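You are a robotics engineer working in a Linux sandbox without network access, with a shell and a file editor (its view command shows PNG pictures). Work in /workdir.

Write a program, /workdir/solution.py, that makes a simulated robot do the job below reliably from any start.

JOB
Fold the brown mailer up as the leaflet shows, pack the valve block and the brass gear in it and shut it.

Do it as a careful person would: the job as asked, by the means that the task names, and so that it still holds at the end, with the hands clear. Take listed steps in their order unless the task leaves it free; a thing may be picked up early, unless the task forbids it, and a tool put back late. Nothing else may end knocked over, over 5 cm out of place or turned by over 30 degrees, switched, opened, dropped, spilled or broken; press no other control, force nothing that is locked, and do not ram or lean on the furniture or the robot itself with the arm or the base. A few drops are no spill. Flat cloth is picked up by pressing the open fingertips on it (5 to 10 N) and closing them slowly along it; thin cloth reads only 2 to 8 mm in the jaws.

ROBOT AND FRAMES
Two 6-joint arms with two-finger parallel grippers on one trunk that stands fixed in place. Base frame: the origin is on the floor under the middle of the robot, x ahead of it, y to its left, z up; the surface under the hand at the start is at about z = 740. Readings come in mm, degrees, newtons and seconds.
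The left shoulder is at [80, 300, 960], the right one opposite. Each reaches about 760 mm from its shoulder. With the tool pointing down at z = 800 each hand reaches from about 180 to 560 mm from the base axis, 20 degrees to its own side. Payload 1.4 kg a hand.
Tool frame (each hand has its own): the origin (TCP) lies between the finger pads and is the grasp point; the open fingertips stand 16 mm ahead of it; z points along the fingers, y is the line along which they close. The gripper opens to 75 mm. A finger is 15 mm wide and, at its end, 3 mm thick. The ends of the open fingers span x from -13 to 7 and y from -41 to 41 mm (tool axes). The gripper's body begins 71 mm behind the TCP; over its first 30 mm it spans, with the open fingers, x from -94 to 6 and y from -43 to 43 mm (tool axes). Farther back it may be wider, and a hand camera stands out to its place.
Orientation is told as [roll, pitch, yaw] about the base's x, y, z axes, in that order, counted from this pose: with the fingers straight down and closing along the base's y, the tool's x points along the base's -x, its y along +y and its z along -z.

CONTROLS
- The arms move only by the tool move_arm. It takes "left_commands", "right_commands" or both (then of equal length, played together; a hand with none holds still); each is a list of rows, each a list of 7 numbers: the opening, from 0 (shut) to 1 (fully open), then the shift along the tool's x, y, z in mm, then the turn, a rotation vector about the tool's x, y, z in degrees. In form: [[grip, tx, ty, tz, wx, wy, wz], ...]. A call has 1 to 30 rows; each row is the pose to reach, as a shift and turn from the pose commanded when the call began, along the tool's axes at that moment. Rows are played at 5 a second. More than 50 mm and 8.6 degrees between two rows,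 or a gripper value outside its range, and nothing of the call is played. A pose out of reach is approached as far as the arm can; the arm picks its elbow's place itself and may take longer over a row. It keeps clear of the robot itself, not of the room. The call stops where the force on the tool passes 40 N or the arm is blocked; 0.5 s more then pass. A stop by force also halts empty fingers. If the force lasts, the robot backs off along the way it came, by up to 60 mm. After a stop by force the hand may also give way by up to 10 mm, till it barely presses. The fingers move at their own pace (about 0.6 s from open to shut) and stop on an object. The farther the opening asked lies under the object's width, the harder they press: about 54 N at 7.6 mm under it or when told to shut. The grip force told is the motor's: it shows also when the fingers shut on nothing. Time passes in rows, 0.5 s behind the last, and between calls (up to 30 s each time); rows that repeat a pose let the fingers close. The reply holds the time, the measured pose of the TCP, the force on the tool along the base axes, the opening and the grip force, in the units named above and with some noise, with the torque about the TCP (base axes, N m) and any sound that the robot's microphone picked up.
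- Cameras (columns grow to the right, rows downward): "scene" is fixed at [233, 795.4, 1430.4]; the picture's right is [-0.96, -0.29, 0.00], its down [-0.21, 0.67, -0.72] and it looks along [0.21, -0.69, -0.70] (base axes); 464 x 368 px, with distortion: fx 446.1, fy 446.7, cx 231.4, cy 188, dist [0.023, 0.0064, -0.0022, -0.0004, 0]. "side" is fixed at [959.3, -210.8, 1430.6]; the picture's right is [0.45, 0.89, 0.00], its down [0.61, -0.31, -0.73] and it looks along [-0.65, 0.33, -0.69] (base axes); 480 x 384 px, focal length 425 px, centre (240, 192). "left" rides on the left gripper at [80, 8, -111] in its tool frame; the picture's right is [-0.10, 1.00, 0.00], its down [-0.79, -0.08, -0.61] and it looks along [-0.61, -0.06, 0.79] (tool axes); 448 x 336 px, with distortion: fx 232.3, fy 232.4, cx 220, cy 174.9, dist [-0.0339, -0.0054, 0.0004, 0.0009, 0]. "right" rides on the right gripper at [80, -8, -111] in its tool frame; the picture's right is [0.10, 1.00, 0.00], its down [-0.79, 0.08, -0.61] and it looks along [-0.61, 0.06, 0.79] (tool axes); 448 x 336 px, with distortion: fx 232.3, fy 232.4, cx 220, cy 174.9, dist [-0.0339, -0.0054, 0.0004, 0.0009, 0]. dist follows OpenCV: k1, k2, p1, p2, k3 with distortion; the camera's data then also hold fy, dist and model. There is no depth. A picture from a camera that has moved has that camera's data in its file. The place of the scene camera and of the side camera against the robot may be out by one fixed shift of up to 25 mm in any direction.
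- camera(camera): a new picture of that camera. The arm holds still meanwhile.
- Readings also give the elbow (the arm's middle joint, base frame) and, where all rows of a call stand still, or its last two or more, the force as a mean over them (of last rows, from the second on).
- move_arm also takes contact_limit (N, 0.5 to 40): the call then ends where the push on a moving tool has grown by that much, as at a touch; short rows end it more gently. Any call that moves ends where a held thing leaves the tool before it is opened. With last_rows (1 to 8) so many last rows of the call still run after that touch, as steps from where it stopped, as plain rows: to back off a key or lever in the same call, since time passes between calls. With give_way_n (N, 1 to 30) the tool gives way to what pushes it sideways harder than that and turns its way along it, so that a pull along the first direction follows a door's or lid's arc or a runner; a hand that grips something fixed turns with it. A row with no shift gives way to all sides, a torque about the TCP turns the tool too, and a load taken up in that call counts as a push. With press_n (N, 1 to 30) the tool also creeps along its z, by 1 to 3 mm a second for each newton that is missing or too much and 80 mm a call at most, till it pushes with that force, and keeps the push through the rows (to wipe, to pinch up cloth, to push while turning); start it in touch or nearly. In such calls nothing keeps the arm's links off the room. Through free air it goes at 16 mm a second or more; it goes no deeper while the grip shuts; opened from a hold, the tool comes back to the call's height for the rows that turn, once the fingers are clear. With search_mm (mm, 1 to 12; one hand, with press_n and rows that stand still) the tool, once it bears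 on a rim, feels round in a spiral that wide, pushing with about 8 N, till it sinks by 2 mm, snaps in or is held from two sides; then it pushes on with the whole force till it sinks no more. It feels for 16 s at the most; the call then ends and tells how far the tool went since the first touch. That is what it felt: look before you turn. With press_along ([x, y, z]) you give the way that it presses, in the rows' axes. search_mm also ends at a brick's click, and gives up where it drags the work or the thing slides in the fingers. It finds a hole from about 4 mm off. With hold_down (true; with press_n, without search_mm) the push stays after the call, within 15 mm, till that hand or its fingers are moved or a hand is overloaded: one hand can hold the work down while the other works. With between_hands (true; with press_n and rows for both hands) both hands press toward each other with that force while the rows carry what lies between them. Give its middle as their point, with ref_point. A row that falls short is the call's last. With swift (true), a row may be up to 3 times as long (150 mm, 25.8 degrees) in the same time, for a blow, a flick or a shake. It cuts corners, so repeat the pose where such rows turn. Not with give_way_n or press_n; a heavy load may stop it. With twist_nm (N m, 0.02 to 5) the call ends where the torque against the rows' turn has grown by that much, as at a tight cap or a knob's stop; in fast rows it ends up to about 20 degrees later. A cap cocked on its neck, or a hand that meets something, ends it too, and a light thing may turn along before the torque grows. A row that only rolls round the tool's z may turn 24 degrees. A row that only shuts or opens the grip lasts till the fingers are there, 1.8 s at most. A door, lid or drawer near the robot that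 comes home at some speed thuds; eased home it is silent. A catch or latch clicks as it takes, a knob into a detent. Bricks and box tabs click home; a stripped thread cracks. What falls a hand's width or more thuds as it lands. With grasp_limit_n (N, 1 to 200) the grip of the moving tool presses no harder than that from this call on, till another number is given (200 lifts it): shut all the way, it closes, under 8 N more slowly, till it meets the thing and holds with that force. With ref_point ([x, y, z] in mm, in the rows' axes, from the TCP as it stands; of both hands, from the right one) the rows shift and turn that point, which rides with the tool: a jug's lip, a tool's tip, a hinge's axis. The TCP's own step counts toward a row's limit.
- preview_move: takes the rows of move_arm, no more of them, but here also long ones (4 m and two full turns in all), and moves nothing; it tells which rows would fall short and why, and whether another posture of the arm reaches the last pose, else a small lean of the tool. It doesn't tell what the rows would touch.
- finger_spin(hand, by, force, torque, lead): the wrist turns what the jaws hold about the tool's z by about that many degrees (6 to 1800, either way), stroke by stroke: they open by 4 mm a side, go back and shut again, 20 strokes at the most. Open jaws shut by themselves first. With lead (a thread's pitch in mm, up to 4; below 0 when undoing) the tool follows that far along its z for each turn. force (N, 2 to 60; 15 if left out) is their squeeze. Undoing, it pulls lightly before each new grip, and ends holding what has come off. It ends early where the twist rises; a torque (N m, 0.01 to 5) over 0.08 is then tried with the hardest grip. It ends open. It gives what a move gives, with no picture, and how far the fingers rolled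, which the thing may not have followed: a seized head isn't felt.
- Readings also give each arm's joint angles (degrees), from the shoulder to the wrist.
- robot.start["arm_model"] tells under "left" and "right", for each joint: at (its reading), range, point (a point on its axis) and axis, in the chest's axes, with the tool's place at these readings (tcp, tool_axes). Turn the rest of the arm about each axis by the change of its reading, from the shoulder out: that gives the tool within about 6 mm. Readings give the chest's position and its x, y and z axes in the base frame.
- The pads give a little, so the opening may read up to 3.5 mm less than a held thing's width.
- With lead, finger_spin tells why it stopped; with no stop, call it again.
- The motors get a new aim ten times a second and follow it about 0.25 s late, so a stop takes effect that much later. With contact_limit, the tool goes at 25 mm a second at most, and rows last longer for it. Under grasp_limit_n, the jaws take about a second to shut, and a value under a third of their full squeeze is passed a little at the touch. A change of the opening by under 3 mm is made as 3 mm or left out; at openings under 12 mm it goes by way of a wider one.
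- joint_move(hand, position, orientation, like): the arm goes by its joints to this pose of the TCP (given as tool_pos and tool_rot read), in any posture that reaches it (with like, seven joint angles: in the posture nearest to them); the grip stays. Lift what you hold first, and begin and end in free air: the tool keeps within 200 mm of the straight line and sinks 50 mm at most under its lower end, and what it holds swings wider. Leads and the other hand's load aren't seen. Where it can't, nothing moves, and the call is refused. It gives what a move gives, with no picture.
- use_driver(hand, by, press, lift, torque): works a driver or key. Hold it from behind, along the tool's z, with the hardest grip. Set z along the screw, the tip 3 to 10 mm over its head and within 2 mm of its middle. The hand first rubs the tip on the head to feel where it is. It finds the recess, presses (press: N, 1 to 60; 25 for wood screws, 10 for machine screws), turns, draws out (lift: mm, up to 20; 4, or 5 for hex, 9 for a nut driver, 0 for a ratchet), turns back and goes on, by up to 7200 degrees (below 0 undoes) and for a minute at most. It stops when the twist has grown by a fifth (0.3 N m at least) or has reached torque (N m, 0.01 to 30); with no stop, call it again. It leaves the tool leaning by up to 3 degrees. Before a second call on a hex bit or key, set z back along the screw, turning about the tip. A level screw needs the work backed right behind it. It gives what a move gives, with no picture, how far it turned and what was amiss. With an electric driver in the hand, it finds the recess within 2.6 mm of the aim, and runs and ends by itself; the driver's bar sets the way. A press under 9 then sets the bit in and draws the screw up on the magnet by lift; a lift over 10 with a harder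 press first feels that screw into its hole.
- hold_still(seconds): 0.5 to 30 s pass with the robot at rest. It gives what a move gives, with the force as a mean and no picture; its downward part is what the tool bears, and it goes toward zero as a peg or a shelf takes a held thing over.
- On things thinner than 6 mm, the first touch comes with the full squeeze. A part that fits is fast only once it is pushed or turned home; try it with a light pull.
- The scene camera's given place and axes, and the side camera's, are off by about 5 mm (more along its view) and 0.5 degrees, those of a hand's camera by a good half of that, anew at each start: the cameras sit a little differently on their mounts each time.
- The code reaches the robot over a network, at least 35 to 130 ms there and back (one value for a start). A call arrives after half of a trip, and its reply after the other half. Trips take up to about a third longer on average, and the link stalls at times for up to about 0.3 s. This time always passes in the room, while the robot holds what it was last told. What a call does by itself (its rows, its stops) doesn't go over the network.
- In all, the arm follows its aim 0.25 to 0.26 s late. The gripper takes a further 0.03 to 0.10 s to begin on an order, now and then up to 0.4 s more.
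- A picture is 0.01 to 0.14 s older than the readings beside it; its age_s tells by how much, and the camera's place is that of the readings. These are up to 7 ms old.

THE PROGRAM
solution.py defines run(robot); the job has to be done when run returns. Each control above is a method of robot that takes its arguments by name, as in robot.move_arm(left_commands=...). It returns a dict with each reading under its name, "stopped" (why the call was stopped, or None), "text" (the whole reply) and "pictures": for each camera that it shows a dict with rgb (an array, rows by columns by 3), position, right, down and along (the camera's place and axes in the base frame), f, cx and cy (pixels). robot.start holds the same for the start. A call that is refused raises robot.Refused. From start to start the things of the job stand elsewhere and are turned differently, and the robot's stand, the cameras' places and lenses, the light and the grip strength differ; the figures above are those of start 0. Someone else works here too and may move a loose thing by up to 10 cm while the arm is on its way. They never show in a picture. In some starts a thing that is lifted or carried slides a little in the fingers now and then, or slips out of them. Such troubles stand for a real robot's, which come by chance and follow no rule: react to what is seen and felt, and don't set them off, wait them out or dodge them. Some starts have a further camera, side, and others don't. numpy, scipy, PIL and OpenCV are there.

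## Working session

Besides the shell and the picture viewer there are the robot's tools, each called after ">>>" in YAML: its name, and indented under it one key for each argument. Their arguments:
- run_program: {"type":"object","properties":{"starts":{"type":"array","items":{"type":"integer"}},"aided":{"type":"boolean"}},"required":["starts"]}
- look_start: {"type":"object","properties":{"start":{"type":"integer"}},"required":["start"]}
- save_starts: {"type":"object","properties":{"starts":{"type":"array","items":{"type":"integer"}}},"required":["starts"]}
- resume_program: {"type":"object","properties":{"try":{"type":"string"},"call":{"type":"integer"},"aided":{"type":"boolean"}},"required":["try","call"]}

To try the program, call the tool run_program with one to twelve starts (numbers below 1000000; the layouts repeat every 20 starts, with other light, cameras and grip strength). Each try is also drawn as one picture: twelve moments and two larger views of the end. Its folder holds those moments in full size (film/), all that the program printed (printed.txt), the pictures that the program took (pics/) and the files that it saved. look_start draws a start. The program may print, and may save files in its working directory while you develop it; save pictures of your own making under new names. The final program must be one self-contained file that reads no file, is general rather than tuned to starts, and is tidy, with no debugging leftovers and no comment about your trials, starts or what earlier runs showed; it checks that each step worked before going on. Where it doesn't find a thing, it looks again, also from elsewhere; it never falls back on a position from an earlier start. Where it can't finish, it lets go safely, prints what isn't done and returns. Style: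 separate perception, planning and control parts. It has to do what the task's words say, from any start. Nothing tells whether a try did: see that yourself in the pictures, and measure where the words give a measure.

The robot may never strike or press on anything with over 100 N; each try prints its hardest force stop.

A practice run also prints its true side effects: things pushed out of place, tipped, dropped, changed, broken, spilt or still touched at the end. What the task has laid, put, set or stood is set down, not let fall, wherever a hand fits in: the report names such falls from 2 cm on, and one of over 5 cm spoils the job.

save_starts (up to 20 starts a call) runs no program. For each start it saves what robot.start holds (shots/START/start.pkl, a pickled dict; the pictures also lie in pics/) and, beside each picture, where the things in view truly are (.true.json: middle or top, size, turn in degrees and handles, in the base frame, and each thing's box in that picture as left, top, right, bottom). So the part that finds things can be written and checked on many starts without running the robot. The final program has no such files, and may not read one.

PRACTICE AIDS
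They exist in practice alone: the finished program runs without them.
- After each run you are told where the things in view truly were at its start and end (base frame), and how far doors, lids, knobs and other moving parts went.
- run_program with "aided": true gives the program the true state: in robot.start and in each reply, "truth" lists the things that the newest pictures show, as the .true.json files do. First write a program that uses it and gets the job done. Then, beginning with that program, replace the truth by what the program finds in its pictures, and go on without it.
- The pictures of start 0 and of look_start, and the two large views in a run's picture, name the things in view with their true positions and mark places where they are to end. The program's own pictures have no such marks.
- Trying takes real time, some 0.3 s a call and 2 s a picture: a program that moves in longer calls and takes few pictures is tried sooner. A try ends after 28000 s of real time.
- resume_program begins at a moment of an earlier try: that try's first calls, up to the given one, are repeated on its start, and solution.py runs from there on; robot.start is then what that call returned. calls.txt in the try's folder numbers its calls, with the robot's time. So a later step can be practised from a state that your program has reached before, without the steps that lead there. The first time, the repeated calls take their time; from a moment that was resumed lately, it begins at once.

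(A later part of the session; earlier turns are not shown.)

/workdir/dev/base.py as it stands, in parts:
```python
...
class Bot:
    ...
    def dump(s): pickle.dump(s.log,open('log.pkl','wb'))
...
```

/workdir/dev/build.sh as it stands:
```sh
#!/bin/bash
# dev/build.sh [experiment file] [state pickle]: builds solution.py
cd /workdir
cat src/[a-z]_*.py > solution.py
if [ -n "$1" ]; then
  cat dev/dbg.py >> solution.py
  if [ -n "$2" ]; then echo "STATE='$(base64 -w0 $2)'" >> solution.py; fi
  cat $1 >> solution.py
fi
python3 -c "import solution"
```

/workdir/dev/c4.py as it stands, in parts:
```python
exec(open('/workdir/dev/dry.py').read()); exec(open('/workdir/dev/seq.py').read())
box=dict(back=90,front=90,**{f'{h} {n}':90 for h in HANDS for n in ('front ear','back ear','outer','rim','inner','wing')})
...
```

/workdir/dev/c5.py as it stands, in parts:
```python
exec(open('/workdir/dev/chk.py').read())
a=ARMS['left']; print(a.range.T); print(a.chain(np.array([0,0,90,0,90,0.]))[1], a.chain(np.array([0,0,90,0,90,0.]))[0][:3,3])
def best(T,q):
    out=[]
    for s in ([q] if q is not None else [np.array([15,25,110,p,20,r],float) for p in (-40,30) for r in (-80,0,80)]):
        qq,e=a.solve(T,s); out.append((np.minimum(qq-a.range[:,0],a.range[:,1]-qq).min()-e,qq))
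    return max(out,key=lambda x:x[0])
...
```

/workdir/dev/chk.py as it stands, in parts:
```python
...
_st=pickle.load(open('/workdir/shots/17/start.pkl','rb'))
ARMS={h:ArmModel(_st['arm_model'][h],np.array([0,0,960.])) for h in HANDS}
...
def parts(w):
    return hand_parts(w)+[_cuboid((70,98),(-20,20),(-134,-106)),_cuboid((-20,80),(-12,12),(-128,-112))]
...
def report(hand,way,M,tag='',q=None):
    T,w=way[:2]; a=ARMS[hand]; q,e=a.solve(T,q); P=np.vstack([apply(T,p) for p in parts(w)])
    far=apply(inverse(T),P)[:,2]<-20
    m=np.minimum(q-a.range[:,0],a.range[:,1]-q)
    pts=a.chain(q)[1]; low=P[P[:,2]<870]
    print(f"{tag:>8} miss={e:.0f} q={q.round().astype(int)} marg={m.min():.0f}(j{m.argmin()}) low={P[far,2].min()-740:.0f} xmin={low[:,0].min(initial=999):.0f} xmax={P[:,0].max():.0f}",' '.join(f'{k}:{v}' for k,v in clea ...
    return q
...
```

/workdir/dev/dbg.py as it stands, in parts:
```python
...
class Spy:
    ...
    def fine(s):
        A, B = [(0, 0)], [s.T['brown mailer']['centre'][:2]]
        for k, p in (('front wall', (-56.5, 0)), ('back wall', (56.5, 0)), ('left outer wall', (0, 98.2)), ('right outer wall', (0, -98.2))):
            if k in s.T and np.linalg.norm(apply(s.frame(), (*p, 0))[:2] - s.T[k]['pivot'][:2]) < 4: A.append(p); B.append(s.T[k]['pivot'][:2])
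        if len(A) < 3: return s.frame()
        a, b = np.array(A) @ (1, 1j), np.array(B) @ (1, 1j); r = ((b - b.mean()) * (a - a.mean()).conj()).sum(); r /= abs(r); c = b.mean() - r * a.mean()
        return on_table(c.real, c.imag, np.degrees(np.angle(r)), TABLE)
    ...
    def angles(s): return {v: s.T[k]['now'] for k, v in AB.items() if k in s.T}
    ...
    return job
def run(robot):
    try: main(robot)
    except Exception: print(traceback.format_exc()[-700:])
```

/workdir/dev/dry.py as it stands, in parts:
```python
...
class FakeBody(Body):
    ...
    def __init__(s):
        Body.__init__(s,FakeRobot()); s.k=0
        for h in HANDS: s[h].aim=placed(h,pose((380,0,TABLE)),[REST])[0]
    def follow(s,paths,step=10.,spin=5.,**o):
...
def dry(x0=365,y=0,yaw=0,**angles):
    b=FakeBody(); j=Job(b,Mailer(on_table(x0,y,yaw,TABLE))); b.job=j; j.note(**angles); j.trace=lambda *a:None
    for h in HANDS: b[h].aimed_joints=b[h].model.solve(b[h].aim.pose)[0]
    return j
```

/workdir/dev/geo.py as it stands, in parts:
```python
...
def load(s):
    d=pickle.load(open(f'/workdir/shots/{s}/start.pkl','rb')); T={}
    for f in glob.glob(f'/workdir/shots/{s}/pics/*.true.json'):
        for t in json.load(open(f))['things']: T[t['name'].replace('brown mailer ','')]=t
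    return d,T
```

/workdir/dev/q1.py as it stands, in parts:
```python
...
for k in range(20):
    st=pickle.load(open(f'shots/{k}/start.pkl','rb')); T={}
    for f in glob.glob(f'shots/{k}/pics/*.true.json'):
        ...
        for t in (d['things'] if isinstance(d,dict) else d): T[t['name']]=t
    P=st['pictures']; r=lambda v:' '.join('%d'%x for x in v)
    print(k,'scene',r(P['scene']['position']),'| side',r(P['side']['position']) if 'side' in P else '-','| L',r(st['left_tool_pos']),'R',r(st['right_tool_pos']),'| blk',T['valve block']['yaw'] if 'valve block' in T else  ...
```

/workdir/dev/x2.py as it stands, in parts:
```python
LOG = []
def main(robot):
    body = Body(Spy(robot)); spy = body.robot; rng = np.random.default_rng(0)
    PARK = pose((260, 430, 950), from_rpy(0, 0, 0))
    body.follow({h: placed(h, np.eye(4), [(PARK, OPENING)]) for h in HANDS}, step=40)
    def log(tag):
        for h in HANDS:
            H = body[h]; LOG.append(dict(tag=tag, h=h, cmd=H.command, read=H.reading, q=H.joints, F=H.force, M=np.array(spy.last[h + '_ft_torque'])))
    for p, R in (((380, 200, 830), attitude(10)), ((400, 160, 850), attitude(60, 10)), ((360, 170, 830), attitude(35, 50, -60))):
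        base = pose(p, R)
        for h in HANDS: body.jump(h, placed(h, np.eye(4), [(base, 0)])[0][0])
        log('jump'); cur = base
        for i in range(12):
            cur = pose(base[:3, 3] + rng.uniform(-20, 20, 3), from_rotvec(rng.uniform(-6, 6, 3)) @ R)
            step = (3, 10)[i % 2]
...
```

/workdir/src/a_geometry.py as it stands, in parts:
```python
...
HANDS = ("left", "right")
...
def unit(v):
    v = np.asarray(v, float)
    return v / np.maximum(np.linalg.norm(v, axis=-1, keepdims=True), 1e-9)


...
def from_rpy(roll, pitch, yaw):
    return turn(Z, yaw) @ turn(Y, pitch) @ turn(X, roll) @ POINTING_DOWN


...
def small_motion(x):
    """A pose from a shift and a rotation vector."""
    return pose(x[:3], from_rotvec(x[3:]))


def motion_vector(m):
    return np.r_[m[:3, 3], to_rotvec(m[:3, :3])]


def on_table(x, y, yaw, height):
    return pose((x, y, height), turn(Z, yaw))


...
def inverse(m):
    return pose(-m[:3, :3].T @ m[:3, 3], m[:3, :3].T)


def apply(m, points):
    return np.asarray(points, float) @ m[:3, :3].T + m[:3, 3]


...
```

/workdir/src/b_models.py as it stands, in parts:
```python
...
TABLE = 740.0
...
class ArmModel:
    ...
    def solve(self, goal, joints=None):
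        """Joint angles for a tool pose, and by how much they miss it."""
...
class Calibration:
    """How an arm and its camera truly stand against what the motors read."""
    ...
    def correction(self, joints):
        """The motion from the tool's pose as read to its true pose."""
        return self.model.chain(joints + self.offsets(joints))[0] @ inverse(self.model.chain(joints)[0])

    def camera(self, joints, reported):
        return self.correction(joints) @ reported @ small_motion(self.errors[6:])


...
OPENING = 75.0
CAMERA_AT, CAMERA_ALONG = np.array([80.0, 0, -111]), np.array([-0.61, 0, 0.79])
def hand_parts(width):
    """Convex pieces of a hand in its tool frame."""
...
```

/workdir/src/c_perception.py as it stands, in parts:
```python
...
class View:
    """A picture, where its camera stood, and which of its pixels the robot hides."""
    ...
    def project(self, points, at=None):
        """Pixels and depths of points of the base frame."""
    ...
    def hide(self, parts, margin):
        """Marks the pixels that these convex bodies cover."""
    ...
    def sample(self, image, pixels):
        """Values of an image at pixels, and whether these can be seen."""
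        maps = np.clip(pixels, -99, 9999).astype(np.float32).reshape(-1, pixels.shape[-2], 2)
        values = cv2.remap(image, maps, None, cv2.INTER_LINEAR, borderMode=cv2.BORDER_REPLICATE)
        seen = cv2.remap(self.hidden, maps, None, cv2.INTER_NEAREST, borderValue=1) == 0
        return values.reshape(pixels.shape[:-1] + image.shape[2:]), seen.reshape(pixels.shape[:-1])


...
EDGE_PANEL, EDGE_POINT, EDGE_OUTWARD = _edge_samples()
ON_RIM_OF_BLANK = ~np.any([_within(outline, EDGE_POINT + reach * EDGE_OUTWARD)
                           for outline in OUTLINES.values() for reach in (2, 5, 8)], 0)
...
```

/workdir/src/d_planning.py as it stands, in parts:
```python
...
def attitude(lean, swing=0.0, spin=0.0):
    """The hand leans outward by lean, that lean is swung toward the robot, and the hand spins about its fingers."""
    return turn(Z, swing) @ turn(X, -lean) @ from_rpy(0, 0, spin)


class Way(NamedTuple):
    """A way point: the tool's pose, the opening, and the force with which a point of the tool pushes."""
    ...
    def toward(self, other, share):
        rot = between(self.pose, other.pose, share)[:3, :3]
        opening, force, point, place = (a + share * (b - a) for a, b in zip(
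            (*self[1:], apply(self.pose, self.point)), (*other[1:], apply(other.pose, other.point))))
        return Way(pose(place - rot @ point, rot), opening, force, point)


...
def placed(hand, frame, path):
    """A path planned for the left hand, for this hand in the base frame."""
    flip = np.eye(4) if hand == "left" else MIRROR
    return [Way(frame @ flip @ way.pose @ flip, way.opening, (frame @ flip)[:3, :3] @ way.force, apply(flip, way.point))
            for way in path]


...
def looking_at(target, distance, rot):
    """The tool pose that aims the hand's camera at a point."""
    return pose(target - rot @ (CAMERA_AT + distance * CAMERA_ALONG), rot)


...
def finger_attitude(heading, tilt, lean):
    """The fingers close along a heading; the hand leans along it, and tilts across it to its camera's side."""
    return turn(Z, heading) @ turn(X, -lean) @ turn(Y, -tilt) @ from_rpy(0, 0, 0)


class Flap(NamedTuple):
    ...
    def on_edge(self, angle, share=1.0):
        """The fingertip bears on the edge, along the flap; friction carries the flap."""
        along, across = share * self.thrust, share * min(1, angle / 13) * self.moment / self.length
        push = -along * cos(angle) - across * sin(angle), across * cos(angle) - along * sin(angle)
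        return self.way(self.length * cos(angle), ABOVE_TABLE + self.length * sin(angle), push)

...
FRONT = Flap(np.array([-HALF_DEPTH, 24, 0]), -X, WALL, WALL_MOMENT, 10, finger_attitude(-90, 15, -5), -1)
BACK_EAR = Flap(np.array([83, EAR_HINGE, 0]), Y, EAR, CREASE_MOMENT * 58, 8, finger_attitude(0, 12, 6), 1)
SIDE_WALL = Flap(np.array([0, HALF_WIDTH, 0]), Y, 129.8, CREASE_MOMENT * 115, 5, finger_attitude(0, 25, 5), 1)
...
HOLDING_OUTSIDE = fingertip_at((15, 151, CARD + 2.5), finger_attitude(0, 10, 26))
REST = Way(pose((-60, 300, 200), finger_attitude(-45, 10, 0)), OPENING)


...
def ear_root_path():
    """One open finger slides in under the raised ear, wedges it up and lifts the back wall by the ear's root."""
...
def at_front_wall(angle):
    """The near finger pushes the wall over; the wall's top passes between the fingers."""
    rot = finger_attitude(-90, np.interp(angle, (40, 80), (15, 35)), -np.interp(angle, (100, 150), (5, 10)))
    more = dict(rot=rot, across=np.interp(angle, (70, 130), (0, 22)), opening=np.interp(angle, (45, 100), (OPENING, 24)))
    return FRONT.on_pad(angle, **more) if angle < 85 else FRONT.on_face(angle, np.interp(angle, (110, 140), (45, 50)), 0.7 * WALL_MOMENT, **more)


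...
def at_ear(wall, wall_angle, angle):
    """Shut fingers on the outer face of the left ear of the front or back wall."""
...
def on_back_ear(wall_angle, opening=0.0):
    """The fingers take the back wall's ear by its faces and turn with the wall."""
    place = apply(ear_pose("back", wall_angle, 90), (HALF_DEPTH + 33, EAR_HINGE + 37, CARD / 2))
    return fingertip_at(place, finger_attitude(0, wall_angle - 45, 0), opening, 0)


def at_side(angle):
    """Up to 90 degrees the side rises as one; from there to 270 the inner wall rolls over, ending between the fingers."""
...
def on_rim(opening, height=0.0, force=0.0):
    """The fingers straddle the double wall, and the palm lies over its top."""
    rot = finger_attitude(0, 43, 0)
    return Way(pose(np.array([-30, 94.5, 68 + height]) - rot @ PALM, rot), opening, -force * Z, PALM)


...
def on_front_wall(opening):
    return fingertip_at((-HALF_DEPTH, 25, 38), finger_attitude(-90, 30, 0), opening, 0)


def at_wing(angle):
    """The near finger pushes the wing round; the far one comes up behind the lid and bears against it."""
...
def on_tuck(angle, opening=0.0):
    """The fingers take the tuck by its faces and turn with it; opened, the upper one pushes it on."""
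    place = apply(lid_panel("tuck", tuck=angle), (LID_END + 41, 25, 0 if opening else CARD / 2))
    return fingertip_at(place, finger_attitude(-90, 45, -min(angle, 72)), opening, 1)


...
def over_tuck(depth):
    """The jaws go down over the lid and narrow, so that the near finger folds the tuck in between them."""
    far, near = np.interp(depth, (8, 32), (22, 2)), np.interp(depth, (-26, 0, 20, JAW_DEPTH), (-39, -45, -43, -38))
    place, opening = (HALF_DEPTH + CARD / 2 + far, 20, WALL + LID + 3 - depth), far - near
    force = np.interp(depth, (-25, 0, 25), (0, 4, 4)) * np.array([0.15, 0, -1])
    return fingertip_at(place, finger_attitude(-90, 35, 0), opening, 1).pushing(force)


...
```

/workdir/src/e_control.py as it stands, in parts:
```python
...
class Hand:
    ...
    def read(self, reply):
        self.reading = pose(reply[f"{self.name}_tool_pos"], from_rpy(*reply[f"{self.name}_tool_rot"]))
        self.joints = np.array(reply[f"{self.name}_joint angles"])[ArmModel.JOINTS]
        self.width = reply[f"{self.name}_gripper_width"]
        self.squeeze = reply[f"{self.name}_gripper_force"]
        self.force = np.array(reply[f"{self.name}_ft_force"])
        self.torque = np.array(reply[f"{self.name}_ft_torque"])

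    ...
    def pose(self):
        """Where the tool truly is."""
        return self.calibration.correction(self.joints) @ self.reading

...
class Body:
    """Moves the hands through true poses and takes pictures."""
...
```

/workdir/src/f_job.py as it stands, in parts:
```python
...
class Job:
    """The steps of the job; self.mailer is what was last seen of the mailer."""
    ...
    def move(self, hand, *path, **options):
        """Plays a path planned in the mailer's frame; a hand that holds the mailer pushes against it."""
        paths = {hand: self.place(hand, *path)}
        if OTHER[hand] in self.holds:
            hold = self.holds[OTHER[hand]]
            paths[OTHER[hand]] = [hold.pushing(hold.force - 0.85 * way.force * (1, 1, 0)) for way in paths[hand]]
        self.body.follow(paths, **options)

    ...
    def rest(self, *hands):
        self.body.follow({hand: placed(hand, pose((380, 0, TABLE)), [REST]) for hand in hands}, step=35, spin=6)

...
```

View /workdir/dev/t.png

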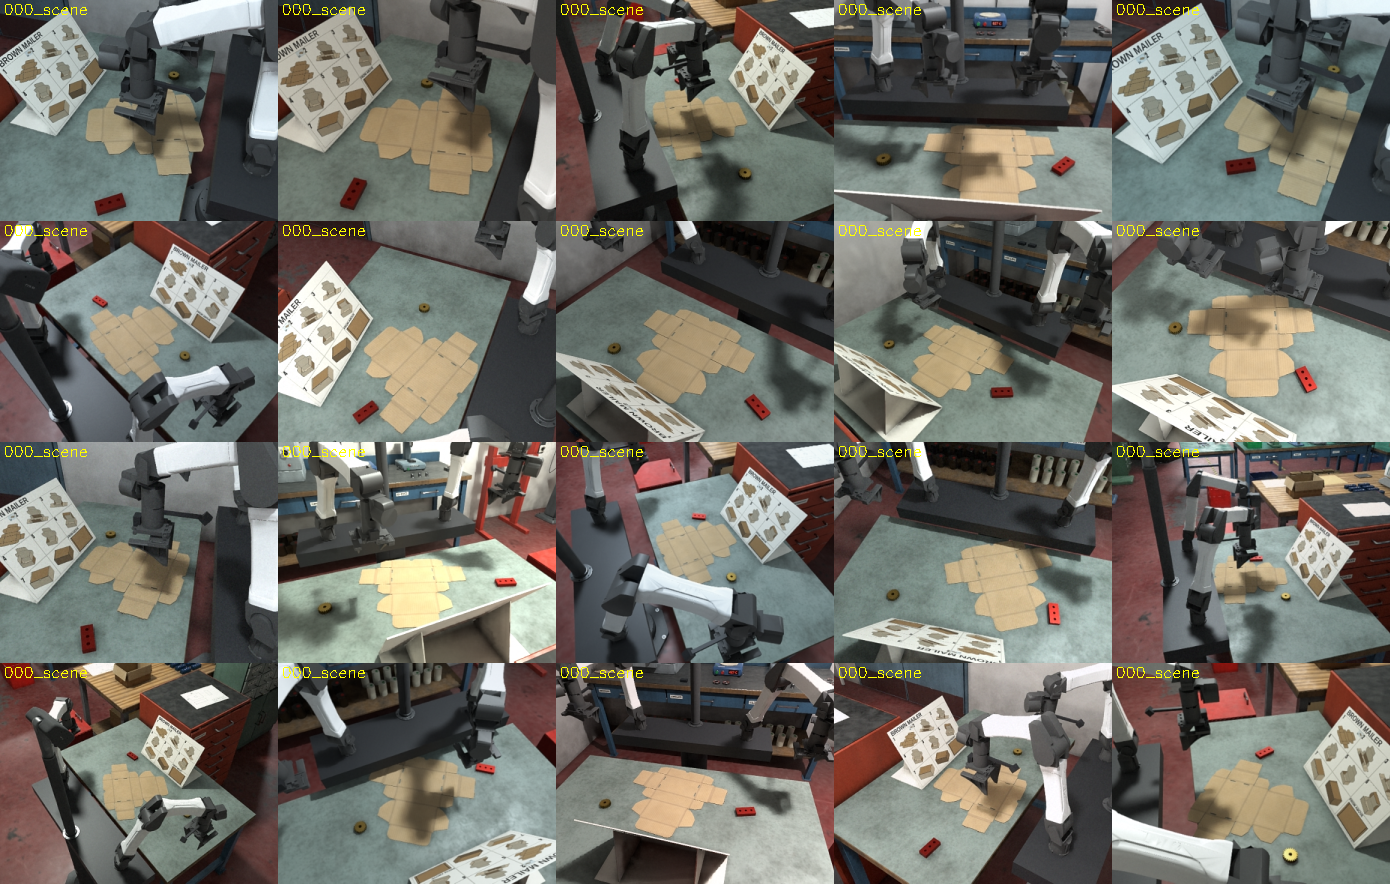

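```bash
cd /workdir && cat > dev/q2.py <<'E'
exec(open('dev/chk.py').read())
tiles=[]
xs,ys=np.arange(850,50,-5.),np.arange(850,-850,-5.)
P=np.stack(list(np.meshgrid(xs,ys,indexing='ij'))+[np.full((len(xs),len(ys)),740.)],-1)
for k in range(20):
    st=pickle.load(open(f'shots/{k}/start.pkl','rb')); best=np.zeros(P.shape); sc=np.full(P.shape[:2],-9.)
    for c in ('scene','side','left','right'):
        v=View(st['pictures'][c]); px,d=v.project(P); rgb,seen=v.sample(v.rgb,px); w,_=v.sample(v.warmth,px)
        s=np.where(seen&(d>0),-np.abs(w+0.15)+rgb.mean(-1).clip(0,90)/200,-10); m=s>sc; best[m]=rgb[m]; sc[m]=s[m]
    im=np.ascontiguousarray(best.astype(np.uint8)[...,::-1])
    for y in (-400,400): cv2.circle(im,(int((850-y)/5),int((850-350)/5)),10,(255,255,0),1)
    cv2.putText(im,str(k),(3,15),0,.5,(0,255,255)); tiles.append(im)
cv2.imwrite('dev/t.png',np.vstack([np.hstack(tiles[i:i+4]) for i in range(0,20,4)]))
E
python3 dev/q2.py
```

```text
(no output)
```

View /workdir/dev/t.png

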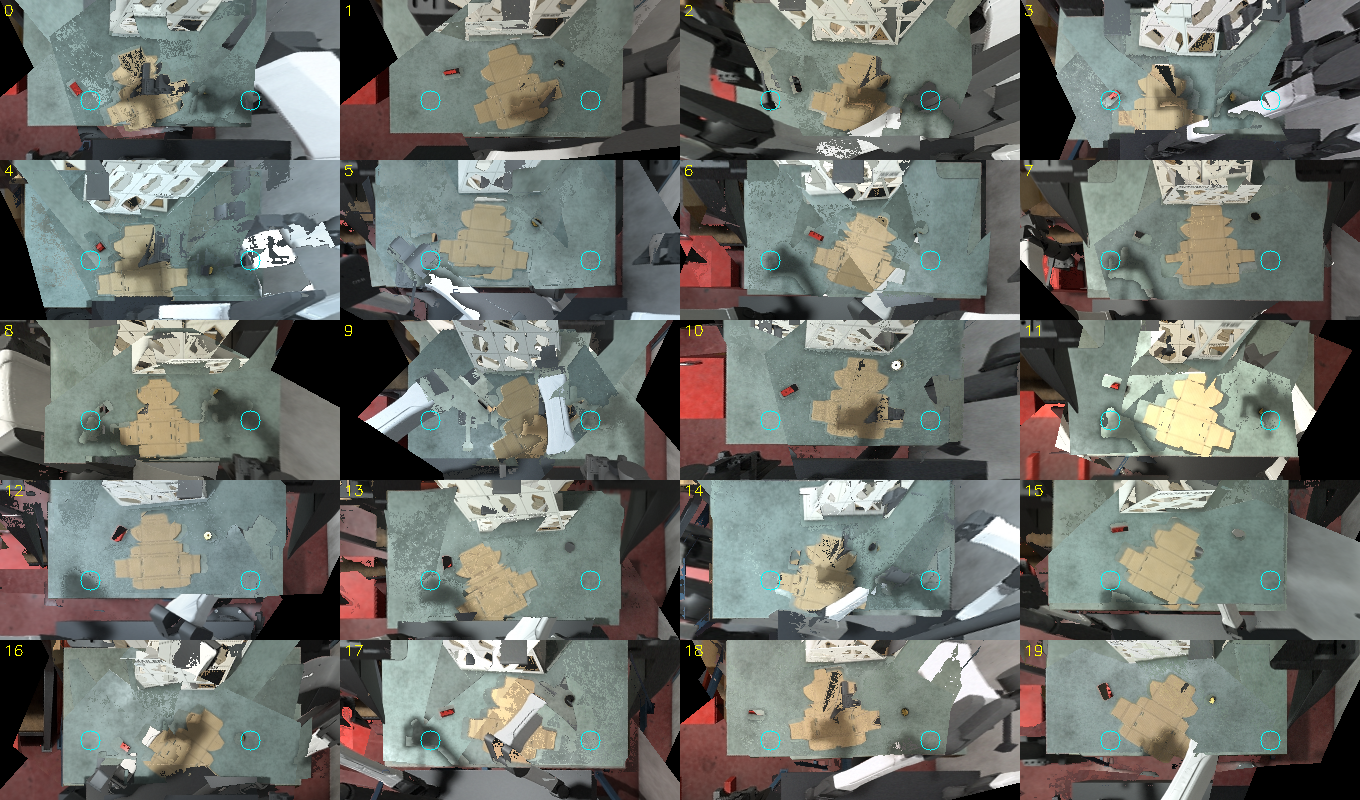

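```bash
cd /workdir
cat > dev/c6.py <<'E'
exec(open('/workdir/dev/dry.py').read())
j=dry(); F=pose((370,0,TABLE))
def look(at,dist,rot): return Way(looking_at(np.array([*at,0.]),dist,rot),OPENING)
REST=Way(pose((-75,260,200),finger_attitude(-62,5,0)),OPENING)
S=[REST,look((30,50),270,attitude(5,0,-105)),look((10,40),260,finger_attitude(-90,35,-20)),look((30,50),260,attitude(50,10,-70)),look((30,60),270,attitude(35,50,-10)),look((70,50),280,attitude(48,0,0)),look((40,60),280,attitude(25,-25,55)),look((50,40),300,attitude(5,0,0)),
 look((30,330),380,finger_attitude(0,-8,0)),look((-120,150),330,finger_attitude(-80,-15,5)),REST]
for h in ('left',):
  q=None
  for i,w in enumerate(placed(h,F,S)):
    q=report(h,w,j.mailer,str(i),q); print('      tcp',w.pose[:3,3],'cam',apply(w.pose,CAMERA_AT))
    j.body.move(h,w,step=35,spin=6)
E
python3 dev/c6.py
```

```text
       0 miss=0 q=[ 15  -3 116  64  86 -47] marg=24(j3) low=236 xmin=999 xmax=393 
      tcp [295. 260. 940.] cam [ 253.   338.9 1043.6]
       1 miss=0 q=[ 28  33  95  50  86 -77] marg=38(j3) low=130 xmin=371 xmax=488 
      tcp [421.9 140.4 834.8] cam [442.6 227.1 938.6]
       2 miss=0 q=[ 18  20 145 -15  63 -71] marg=30(j2) low=37 xmin=269 xmax=415 lo:-1@A lr:3@A
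      tcp [369.  158.5 770.3] cam [353.6 287.7 812.6]
3  T {'l:lo': (-1, '8/8'), 'l:lr': (3, '8/8'), 'l:li': (8, '8/8')}
       3 miss=0 q=[  7  33 136  -8  43 -45] marg=39(j2) low=-4 xmin=274 xmax=443 lfe:5@A lo:-2@A lr:-2@a li:-5@b
      tcp [352.7 163.3 744.1] cam [302.6 289.9 757.9]
4  T {'l:lo': (-3, '4/8'), 'l:lr': (-3, '6/8'), 'l:li': (-5, '8/8'), 'l:table': (-4, '8/8'), 'l:lfe': (5, '8/8')}
       4 miss=0 q=[ 41  10 148 -13  91  81] marg=27(j2) low=74 xmin=223 xmax=367 
      tcp [292.2  41.6 815.4] cam [184.1  29.4 898.3]
5  T {'l:table': (2, '1/16'), 'l:lfe': (6, '1/16'), 'l:lo': (-4, '2/16'), 'l:lr': (-4, '1/16'), 'l:li': (-4, '1/16'), 'l:shelf': (-21, '13/16')}
       5 miss=0 q=[  8  31 121  20  43  11] marg=41(j4) low=58 xmin=251 xmax=443 
      tcp [349.2 131.9 813.7] cam [269.2 214.4 888. ]
       6 miss=0 q=[23 33 95 53 65 53] marg=35(j3) low=134 xmin=325 xmax=476 
      tcp [354.   63.1 871.3] cam [307.1  71.2 999.6]
       7 miss=0 q=[38 27 97 52 86 38] marg=36(j3) low=158 xmin=311 xmax=411 
      tcp [317.   51.  865.5] cam [237.   60.7 976.1]
       8 miss=0 q=[ -6   6 108  75  91  -6] marg=13(j3) low=238 xmin=999 xmax=383 
      tcp [276.  330.  948.5] cam [ 212.2  330.  1069.5]
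       9 miss=0 q=[ 35   6 118  70  97 -45] marg=18(j3) low=193 xmin=999 xmax=339 
      tcp [251.5 229.9 915.3] cam [ 254.   279.6 1042.8]
      10 miss=0 q=[ 15  -3 116  64  86 -47] marg=24(j3) low=236 xmin=999 xmax=393 
      tcp [295. 260. 940.] cam [ 253.   338.9 1043.6]
```

```bash
cd /workdir && cat > dev/design.py <<'E'
exec(open('/workdir/dev/chk.py').read())
rng=np.random.default_rng(1); A=ARMS['left']; pic=_st['pictures']['left']
v=View(pic); T0=pose(_st['left_tool_pos'],from_rpy(*_st['left_tool_rot'])); MOUNT=inverse(T0)@v.reported
v.hide([apply(T0,p) for p in hand_parts(75)[:-1]],7)
F=on_table(370,0,0,TABLE); E=EDGE_POINT[ON_RIM_OF_BLANK]; O=EDGE_OUTWARD[ON_RIM_OF_BLANK]
def fr(x): return on_table(370+x[12],x[13],x[14],TABLE)
def jac(f): 
    f0=f(np.zeros(15)); return np.array([(f(0.05*e)-f0)/.05 for e in np.eye(15)]).T
def info(T,q):
    rep=T@MOUNT; tot=np.zeros((15,15)); n=[]
    G=jac(lambda x: motion_vector(inverse(inverse(F)@Calibration(A).camera(q,rep))@inverse(fr(x))@Calibration(A,x[:12]).camera(q,rep)))
    for B in (on_table(300,100,-15,TABLE),on_table(370,-60,10,TABLE),on_table(400,120,0,TABLE)):
        P=apply(B,E); px,d=v.project(P,rep); ok=v.sample(v.light,px)[1]&(d>30); n.append(ok.sum())
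        if ok.sum()<80: continue
        t=unit(v.project(P+np.cross(Z,O@B[:3,:3].T),rep)[0]-px)[ok]; nr=t[:,::-1]*(1,-1)
        J=np.array([((v.project(P[ok],rep@small_motion(.01*e))[0]-px[ok])*nr).sum(1)/.01 for e in np.eye(6)]).T
        C=np.linalg.inv(J.T@J/1.5**2)+np.diag([.5,.5,.5,.15,.15,.15])**2
        tot+=G.T@np.linalg.inv(C)@G/3
    return tot,min(n)
W=[FRONT.on_edge(0),BACK_EAR.on_edge(0),SIDE_WALL.on_edge(0),ear_root_path()[3],at_front_wall(120),at_ear('front',90,-30),at_ear('front',90,90),at_ear('back',55,0),at_ear('back',50,90),at_side(10),at_side(180),on_rim(0),on_back_ear(45),at_wing(30),on_tuck(0),over_tuck(0),on_front_wall(0)]
JW=[]
for w in placed('left',F,W):
    q=A.solve(w.pose)[0]; JW.append(jac(lambda x: apply(inverse(fr(x))@Calibration(A,x[:12]).correction(q)@w.pose,w.point)))
JW=np.vstack(JW); prior=np.diag(1/np.r_[Calibration.SPREAD,100,100,100]**2)
def cost(I): return np.sqrt(np.einsum('ij,jk,ik->',JW,np.linalg.inv(I),JW)/len(W))
C=[]
while len(C)<500:
    p=(rng.integers(-18,16)*5*2//2,rng.integers(-4,56)*5,rng.integers(18,44)*5); a=(rng.integers(-26,14)*5,rng.integers(-4,9)*5,rng.integers(-7,13)*5)
    T=F@pose(p,finger_attitude(*a)); P=np.vstack([apply(T,x) for x in parts(75)])
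    if P[:,2].min()<812 or P[P[:,2]<895][:,0].min(initial=999)<215 or P[:,0].max()>530 or P[:,1].min()<-110: continue
    q,e=A.solve(T)
    if e>.5 or np.minimum(q-A.range[:,0],A.range[:,1]-q).min()<10: continue
    I,n=info(T,q)
    if n>=90: C.append((p,a,I,n,q))
T=F@pose((-75,260,200),finger_attitude(-62,5,0)); I0=prior+2*info(T,A.solve(T)[0])[0]; S=[]
print('rest only',cost(I0))
for k in range(7):
    S.append(min(range(len(C)),key=lambda i:cost(I0+sum(C[j][2] for j in S)+C[i][2]))); print(k,cost(I0+sum(C[j][2] for j in S)))
for _ in range(3):
    for k in range(7):
        S[k]=min((i for i in range(len(C)) if i not in S[:k]+S[k+1:]),key=lambda i:cost(I0+sum(C[j][2] for j in S[:k]+S[k+1:])+C[i][2]))
print(cost(I0+sum(C[j][2] for j in S)))
for i in sorted(S,key=lambda i:C[i][1]): print([int(x) for x in C[i][0]],[int(x) for x in C[i][1]],C[i][3],C[i][4].round())
E
time python3 dev/design.py
```

```text
rest only 5.470113064132688
0 2.2656087485740675
1 1.3654890186156972
2 1.0694656277204244
3 0.9353255236926937
4 0.8327616412208412
5 0.7794393598502514
6 0.7319014009643238
0.7267167383503605
[-25, 205, 130] [-100, 25, -35] 209 [ 14. -15. 154.   4.  67. -87.]
[55, -5, 120] [-90, 10, 5] 149 [ 40.  57.  47.  74.  79. -49.]
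[15, 140, 130] [-40, 40, 60] 111 [  2.  30. 116.  21.  23.  -6.]
[-70, 25, 150] [40, 30, 5] 198 [ 56.  20. 102.  57. 120.  97.]
[45, 95, 95] [45, 35, -5] 128 [ 39.  38.  89.  54. 125.  82.]
[40, 75, 135] [55, -20, -5] 110 [20. 46. 70. 74. 72. 74.]
[-55, 25, 170] [60, -10, 55] 147 [ 39.  -5. 155. -25.  88.  95.]
real	0m12.438s
user	0m12.314s
sys	0m0.087s
```

```bash
cd /workdir && ls runs/077_start17/pics | head -5; df -h . | tail -1; du -sh runs; python3 - <<'E'
p='src/d_planning.py'; s=open(p).read()
s=s.replace('''REST = Way(pose((-60, 300, 200), finger_attitude(-45, 10, 0)), OPENING)
''','''
STATION = pose((370, 0, TABLE))  # the frame of the poses that don't depend on where the mailer lies
REST, OVERVIEW, *SURVEY = [Way(pose(place, finger_attitude(*angles)), OPENING) for place, angles in (
    ((-75, 260, 200), (-62, 5, 0)), ((-90, 320, 210), (0, -8, 0)),
    ((-25, 205, 130), (-100, 25, -35)), ((55, 0, 120), (-90, 10, 5)), ((15, 140, 130), (-40, 40, 60)),
    ((-50, 40, 175), (55, -10, 50)), ((-65, 30, 155), (40, 30, 5)), ((45, 95, 100), (45, 35, -5)),
    ((40, 75, 135), (55, -20, -5)))]
''')
open(p,'w').write(s)
p='src/f_job.py'; s=open(p).read()
s=s.replace("placed(hand, pose((380, 0, TABLE)), [REST])","placed(hand, STATION, [REST])")
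open(p,'w').write(s)
p='dev/dry.py'; s=open(p).read()
s=s.replace("pose((380,0,TABLE))","STATION")
open(p,'w').write(s)
E
cat > dev/c6.py <<'E'
exec(open('/workdir/dev/dry.py').read())
j=dry(); h='left'; last=REST
for i,w in enumerate(SURVEY+[OVERVIEW,REST]):
    ws=placed(h,STATION,[last.toward(w,s) for s in np.linspace(0,1,15)]); last=w
    Ps=[np.vstack([apply(x.pose,p) for p in parts(75)]) for x in ws]
    print(i,'low',min(P[:,2].min() for P in Ps).round()-740,'shelf',min(P[P[:,2]<895][:,0].min(initial=999) for P in Ps).round(),'xmax',max(P[:,0].max() for P in Ps).round())
    j.body.move(h,ws[-1],step=35,spin=6)
E
python3 dev/c6.py
```

```text
423_scene.json
423_scene.png
437_scene.json
437_scene.png
/dev/vda        252G  2.0G   80G   3% /
500M	runs
0 low 93.0 shelf 257.0 xmax 393.0
1 low 93.0 shelf 263.0 xmax 499.0
2 low 87.0 shelf 290.0 xmax 526.0
3 low 87.0 shelf 247.0 xmax 487.0
4 low 132.0 shelf 275.0 xmax 385.0
5 low 80.0 shelf 269.0 xmax 496.0
6 low 80.0 shelf 303.0 xmax 529.0
7 low 115.0 shelf 325.0 xmax 529.0
8 low 184.0 shelf 999.0 xmax 402.0
```

```bash
cd /workdir && python3 - <<'E'
p='dev/dbg.py'; s=open(p).read()
s=s.replace('''def run(robot):
    try: main(robot)
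    except Exception: print(traceback.format_exc()[-700:])
''','''LOG = []
_look = Body.look
def _logged_look(body, camera):
    view = _look(body, camera); spy = body.robot; png = lambda a: cv2.imencode('.png', a)[1]
    if isinstance(spy, Spy) and camera in HANDS and 'brown mailer' in spy.T:
        LOG.append(dict(n=spy.n, hand=camera, joints=view.joints, pose=view.pose, hidden=png(view.hidden), picture={**spy.last['pictures'][camera], 'rgb': png(view.rgb)},
                        frame=spy.fine(), angles=spy.angles(), fresh=set(spy.fresh), items={k: spy.T.get(k) for k in ('valve block', 'brass gear')}, errors={h: body[h].calibration.errors for h in HANDS}))
    return view
Body.look = _logged_look
def run(robot):
    try: main(robot)
    except Exception: print(traceback.format_exc()[-700:])
    finally: pickle.dump(LOG, open('views.pkl', 'wb'))
''')
open(p,'w').write(s)
E
cat > dev/x18.py <<'E'
def main(robot):
    body = Body(Spy(robot)); job = Job(body, None); job.rest(*HANDS)
    for hand in HANDS:
        body.look(hand)
        for way in placed(hand, STATION, SURVEY + [OVERVIEW, REST]):
            body.move(hand, way, way, step=35, spin=7); body.look(hand)
E
dev/build.sh dev/x18.py
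```

```text
(no output)
```

>>> run_program:
  starts: [0,3,7,9,11,12,13,16,18,19]
  aided: true

```text
start 0: the program ran to its end; ended at 51 s after 39 calls; force stops 0; side effects: none; picture: runs/078_start0/film.png
truly, at the start (base frame, mm): brown mailer middle [344.0, 93.0, 741.0], turned -69.0 degrees; valve block middle [412.0, 461.0, 748.0], turned -143.0 degrees; brown mailer inside top [348.0, 95.0, 743.0], turned -69.0 degrees; brass gear middle [374.0, -187.0, 748.0], turned -106.0 degrees; brown mailer right front ear middle [306.0, -50.0, 741.0], turned to -0.0 degrees (shut 90.0, open 0.0); brown mailer left inner wall middle [273.0, 279.0, 741.0], turned to 0.0 degrees (shut 90.0, open 0.0); brown mailer left wall top middle [285.0, 247.0, 741.0], turned to 0.0 degrees (shut 90.0, open 0.0); brown mailer left back ear middle [382.0, 236.0, 741.0], turned to 0.0 degrees (shut 90.0, open 0.0); brown mailer front wall middle [262.0, 62.0, 741.0], turned to 0.0 degrees (shut 90.0, open 0.0); brown mailer left outer wall middle [297.0, 215.0, 741.0], turned to -0.0 degrees (shut 90.0, open 0.0); brown mailer right outer wall middle [391.0, -28.0, 741.0], turned to -0.0 degrees (shut 90.0, open 0.0); brown mailer right wall top middle [403.0, -61.0, 741.0], turned to 0.0 degrees (shut 90.0, open 0.0); brown mailer left lid wing middle [468.0, 259.0, 741.0], turned to 0.0 degrees (shut 90.0, open 0.0); brown mailer right inner wall middle [416.0, -93.0, 741.0], turned to 0.0 degrees (shut 90.0, open 0.0); brown mailer left front ear middle [220.0, 174.0, 741.0], turned to -0.0 degrees (shut 90.0, open 0.0); brown mailer right back ear middle [468.0, 13.0, 741.0], turned to 0.0 degrees (shut 90.0, open 0.0)
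truly, at the end (base frame, mm): brown mailer middle [344.0, 93.0, 741.0], turned -69.0 degrees; valve block middle [412.0, 461.0, 748.0], turned -143.0 degrees; brown mailer inside top [348.0, 95.0, 743.0], turned -69.0 degrees; brass gear middle [374.0, -187.0, 748.0], turned -106.0 degrees; brown mailer left wall top middle [285.0, 247.0, 741.0], turned to 0.0 degrees (shut 90.0, open 0.0); brown mailer left inner wall middle [273.0, 279.0, 741.0], turned to 0.0 degrees (shut 90.0, open 0.0); brown mailer left outer wall middle [297.0, 215.0, 741.0], turned to -0.0 degrees (shut 90.0, open 0.0); brown mailer left back ear middle [382.0, 236.0, 741.0], turned to 0.0 degrees (shut 90.0, open 0.0); brown mailer left front ear middle [220.0, 174.0, 741.0], turned to -0.0 degrees (shut 90.0, open 0.0); brown mailer left lid wing middle [468.0, 259.0, 741.0], turned to 0.0 degrees (shut 90.0, open 0.0); brown mailer back wall middle [426.0, 125.0, 741.0], turned to -0.0 degrees (shut 90.0, open 0.0); brown mailer front wall middle [262.0, 62.0, 741.0], turned to 0.0 degrees (shut 90.0, open 0.0); brown mailer right inner wall middle [416.0, -93.0, 741.0], turned to 0.0 degrees (shut 90.0, open 0.0); brown mailer right front ear middle [306.0, -50.0, 741.0], turned to -0.0 degrees (shut 90.0, open 0.0); brown mailer right wall top middle [403.0, -61.0, 741.0], turned to 0.0 degrees (shut 90.0, open 0.0); brown mailer lid middle [507.0, 156.0, 741.0], turned to -0.0 degrees (shut 90.0, open 0.0)
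truly, parts that move: brown mailer right front ear turns from 90 (shut) to 0 (open) degrees: -0 at the start, -0 to -0 on the way, -0 at the end; brown mailer left inner wall turns from 90 (shut) to 0 (open) degrees: 0 at the start, 0 to 0 on the way, 0 at the end; brown mailer left wall top turns from 90 (shut) to 0 (open) degrees: 0 at the start, 0 to 0 on the way, 0 at the end; brown mailer left back ear turns from 90 (shut) to 0 (open) degrees: 0 at the start, 0 to 0 on the way, 0 at the end; brown mailer front wall turns from 90 (shut) to 0 (open) degrees: 0 at the start, 0 to 0 on the way, 0 at the end; brown mailer left outer wall turns from 90 (shut) to 0 (open) degrees: -0 at the start, -0 to -0 on the way, -0 at the end; brown mailer right outer wall turns from 90 (shut) to 0 (open) degrees: -0 at the start, -0 to -0 on the way, -0 at the end; brown mailer right wall top turns from 90 (shut) to 0 (open) degrees: 0 at the start, 0 to 0 on the way, 0 at the end

start 3: the program ran to its end; ended at 50 s after 39 calls; force stops 0; side effects: none; picture: runs/078_start3/film.png
truly, at the start (base frame, mm): brown mailer middle [256.0, 134.0, 741.0], turned -90.0 degrees; valve block middle [368.0, 377.0, 748.0], turned -47.0 degrees; brown mailer inside top [260.0, 134.0, 743.0], turned -90.0 degrees; brass gear middle [369.0, -213.0, 748.0], turned -121.0 degrees; brown mailer right wall top middle [257.0, -30.0, 741.0], turned to 0.0 degrees (shut 90.0, open 0.0); brown mailer right inner wall middle [257.0, -65.0, 741.0], turned to 0.0 degrees (shut 90.0, open 0.0); brown mailer right outer wall middle [257.0, 4.0, 741.0], turned to -0.0 degrees (shut 90.0, open 0.0); brown mailer right back ear middle [344.0, 15.0, 741.0], turned to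 0.0 degrees (shut 90.0, open 0.0); brown mailer right front ear middle [170.0, 14.0, 741.0], turned to -0.0 degrees (shut 90.0, open 0.0); brown mailer right lid wing middle [432.0, 25.0, 741.0], turned to 0.0 degrees (shut 90.0, open 0.0); brown mailer left back ear middle [343.0, 255.0, 741.0], turned to 0.0 degrees (shut 90.0, open 0.0); brown mailer left outer wall middle [256.0, 264.0, 741.0], turned to -0.0 degrees (shut 90.0, open 0.0); brown mailer back wall middle [345.0, 135.0, 741.0], turned to -0.0 degrees (shut 90.0, open 0.0); brown mailer left wall top middle [256.0, 299.0, 741.0], turned to 0.0 degrees (shut 90.0, open 0.0); brown mailer front wall middle [169.0, 134.0, 741.0], turned to 0.0 degrees (shut 90.0, open 0.0); brown mailer left inner wall middle [256.0, 334.0, 741.0], turned to 0.0 degrees (shut 90.0, open 0.0)
truly, at the end (base frame, mm): brown mailer middle [256.0, 134.0, 741.0], turned -90.0 degrees; valve block middle [368.0, 377.0, 748.0], turned -47.0 degrees; brown mailer inside top [260.0, 134.0, 743.0], turned -90.0 degrees; brass gear middle [369.0, -213.0, 748.0], turned -121.0 degrees; brown mailer left outer wall middle [256.0, 264.0, 741.0], turned to -0.0 degrees (shut 90.0, open 0.0); brown mailer left back ear middle [343.0, 255.0, 741.0], turned to 0.0 degrees (shut 90.0, open 0.0); brown mailer left wall top middle [256.0, 299.0, 741.0], turned to 0.0 degrees (shut 90.0, open 0.0); brown mailer left inner wall middle [256.0, 334.0, 741.0], turned to 0.0 degrees (shut 90.0, open 0.0); brown mailer left front ear middle [169.0, 254.0, 741.0], turned to -0.0 degrees (shut 90.0, open 0.0); brown mailer back wall middle [345.0, 135.0, 741.0], turned to -0.0 degrees (shut 90.0, open 0.0); brown mailer left lid wing middle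 [431.0, 245.0, 741.0], turned to 0.0 degrees (shut 90.0, open 0.0); brown mailer front wall middle [169.0, 134.0, 741.0], turned to 0.0 degrees (shut 90.0, open 0.0); brown mailer lid middle [431.0, 135.0, 741.0], turned to -0.0 degrees (shut 90.0, open 0.0); brown mailer right inner wall middle [257.0, -65.0, 741.0], turned to 0.0 degrees (shut 90.0, open 0.0); brown mailer right wall top middle [257.0, -30.0, 741.0], turned to 0.0 degrees (shut 90.0, open 0.0); brown mailer right back ear middle [344.0, 15.0, 741.0], turned to 0.0 degrees (shut 90.0, open 0.0)
truly, parts that move: brown mailer right wall top turns from 90 (shut) to 0 (open) degrees: 0 at the start, 0 to 0 on the way, 0 at the end; brown mailer right inner wall turns from 90 (shut) to 0 (open) degrees: 0 at the start, 0 to 0 on the way, 0 at the end; brown mailer right outer wall turns from 90 (shut) to 0 (open) degrees: -0 at the start, -0 to -0 on the way, -0 at the end; brown mailer right back ear turns from 90 (shut) to 0 (open) degrees: 0 at the start, 0 to 0 on the way, 0 at the end; brown mailer right front ear turns from 90 (shut) to 0 (open) degrees: -0 at the start, -0 to -0 on the way, -0 at the end; brown mailer right lid wing turns from 90 (shut) to 0 (open) degrees: 0 at the start, 0 to 0 on the way, 0 at the end; brown mailer left back ear turns from 90 (shut) to 0 (open) degrees: 0 at the start, 0 to 0 on the way, 0 at the end; brown mailer left outer wall turns from 90 (shut) to 0 (open) degrees: -0 at the start, -0 to -0 on the way, -0 at the end

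start 7: the program ran to its end; ended at 50 s after 39 calls; force stops 0; side effects: none; picture: runs/078_start7/film.png
truly, at the start (base frame, mm): brown mailer middle [358.0, -96.0, 741.0], turned -86.0 degrees; valve block middle [484.0, 236.0, 748.0], turned 70.0 degrees; brown mailer inside top [362.0, -96.0, 743.0], turned -86.0 degrees; brass gear middle [585.0, -321.0, 748.0], turned -124.0 degrees; brown mailer right inner wall middle [372.0, -294.0, 741.0], turned to 0.0 degrees (shut 90.0, open 0.0); brown mailer right wall top middle [370.0, -260.0, 741.0], turned to 0.0 degrees (shut 90.0, open 0.0); brown mailer left inner wall middle [345.0, 103.0, 741.0], turned to 0.0 degrees (shut 90.0, open 0.0); brown mailer right front ear middle [280.0, -221.0, 741.0], turned to -0.0 degrees (shut 90.0, open 0.0); brown mailer right outer wall middle [367.0, -225.0, 741.0], turned to -0.0 degrees (shut 90.0, open 0.0); brown mailer left wall top middle [347.0, 69.0, 741.0], turned to 0.0 degrees (shut 90.0, open 0.0); brown mailer right back ear middle [453.0, -209.0, 741.0], turned to 0.0 degrees (shut 90.0, open 0.0)
truly, at the end (base frame, mm): brown mailer middle [358.0, -96.0, 741.0], turned -86.0 degrees; valve block middle [484.0, 236.0, 748.0], turned 70.0 degrees; brown mailer inside top [362.0, -96.0, 743.0], turned -86.0 degrees; brass gear middle [585.0, -321.0, 748.0], turned -124.0 degrees; brown mailer right front ear middle [280.0, -221.0, 741.0], turned to -0.0 degrees (shut 90.0, open 0.0); brown mailer right wall top middle [370.0, -260.0, 741.0], turned to 0.0 degrees (shut 90.0, open 0.0); brown mailer right outer wall middle [367.0, -225.0, 741.0], turned to -0.0 degrees (shut 90.0, open 0.0); brown mailer right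 inner wall middle [372.0, -294.0, 741.0], turned to 0.0 degrees (shut 90.0, open 0.0); brown mailer right back ear middle [453.0, -209.0, 741.0], turned to 0.0 degrees (shut 90.0, open 0.0); brown mailer left inner wall middle [345.0, 103.0, 741.0], turned to 0.0 degrees (shut 90.0, open 0.0); brown mailer front wall middle [271.0, -102.0, 741.0], turned to 0.0 degrees (shut 90.0, open 0.0); brown mailer left wall top middle [347.0, 69.0, 741.0], turned to 0.0 degrees (shut 90.0, open 0.0); brown mailer back wall middle [446.0, -90.0, 741.0], turned to -0.0 degrees (shut 90.0, open 0.0); brown mailer left outer wall middle [349.0, 34.0, 741.0], turned to -0.0 degrees (shut 90.0, open 0.0); brown mailer left front ear middle [264.0, 18.0, 741.0], turned to -0.0 degrees (shut 90.0, open 0.0); brown mailer right lid wing middle [540.0, -194.0, 741.0], turned to 0.0 degrees (shut 90.0, open 0.0)
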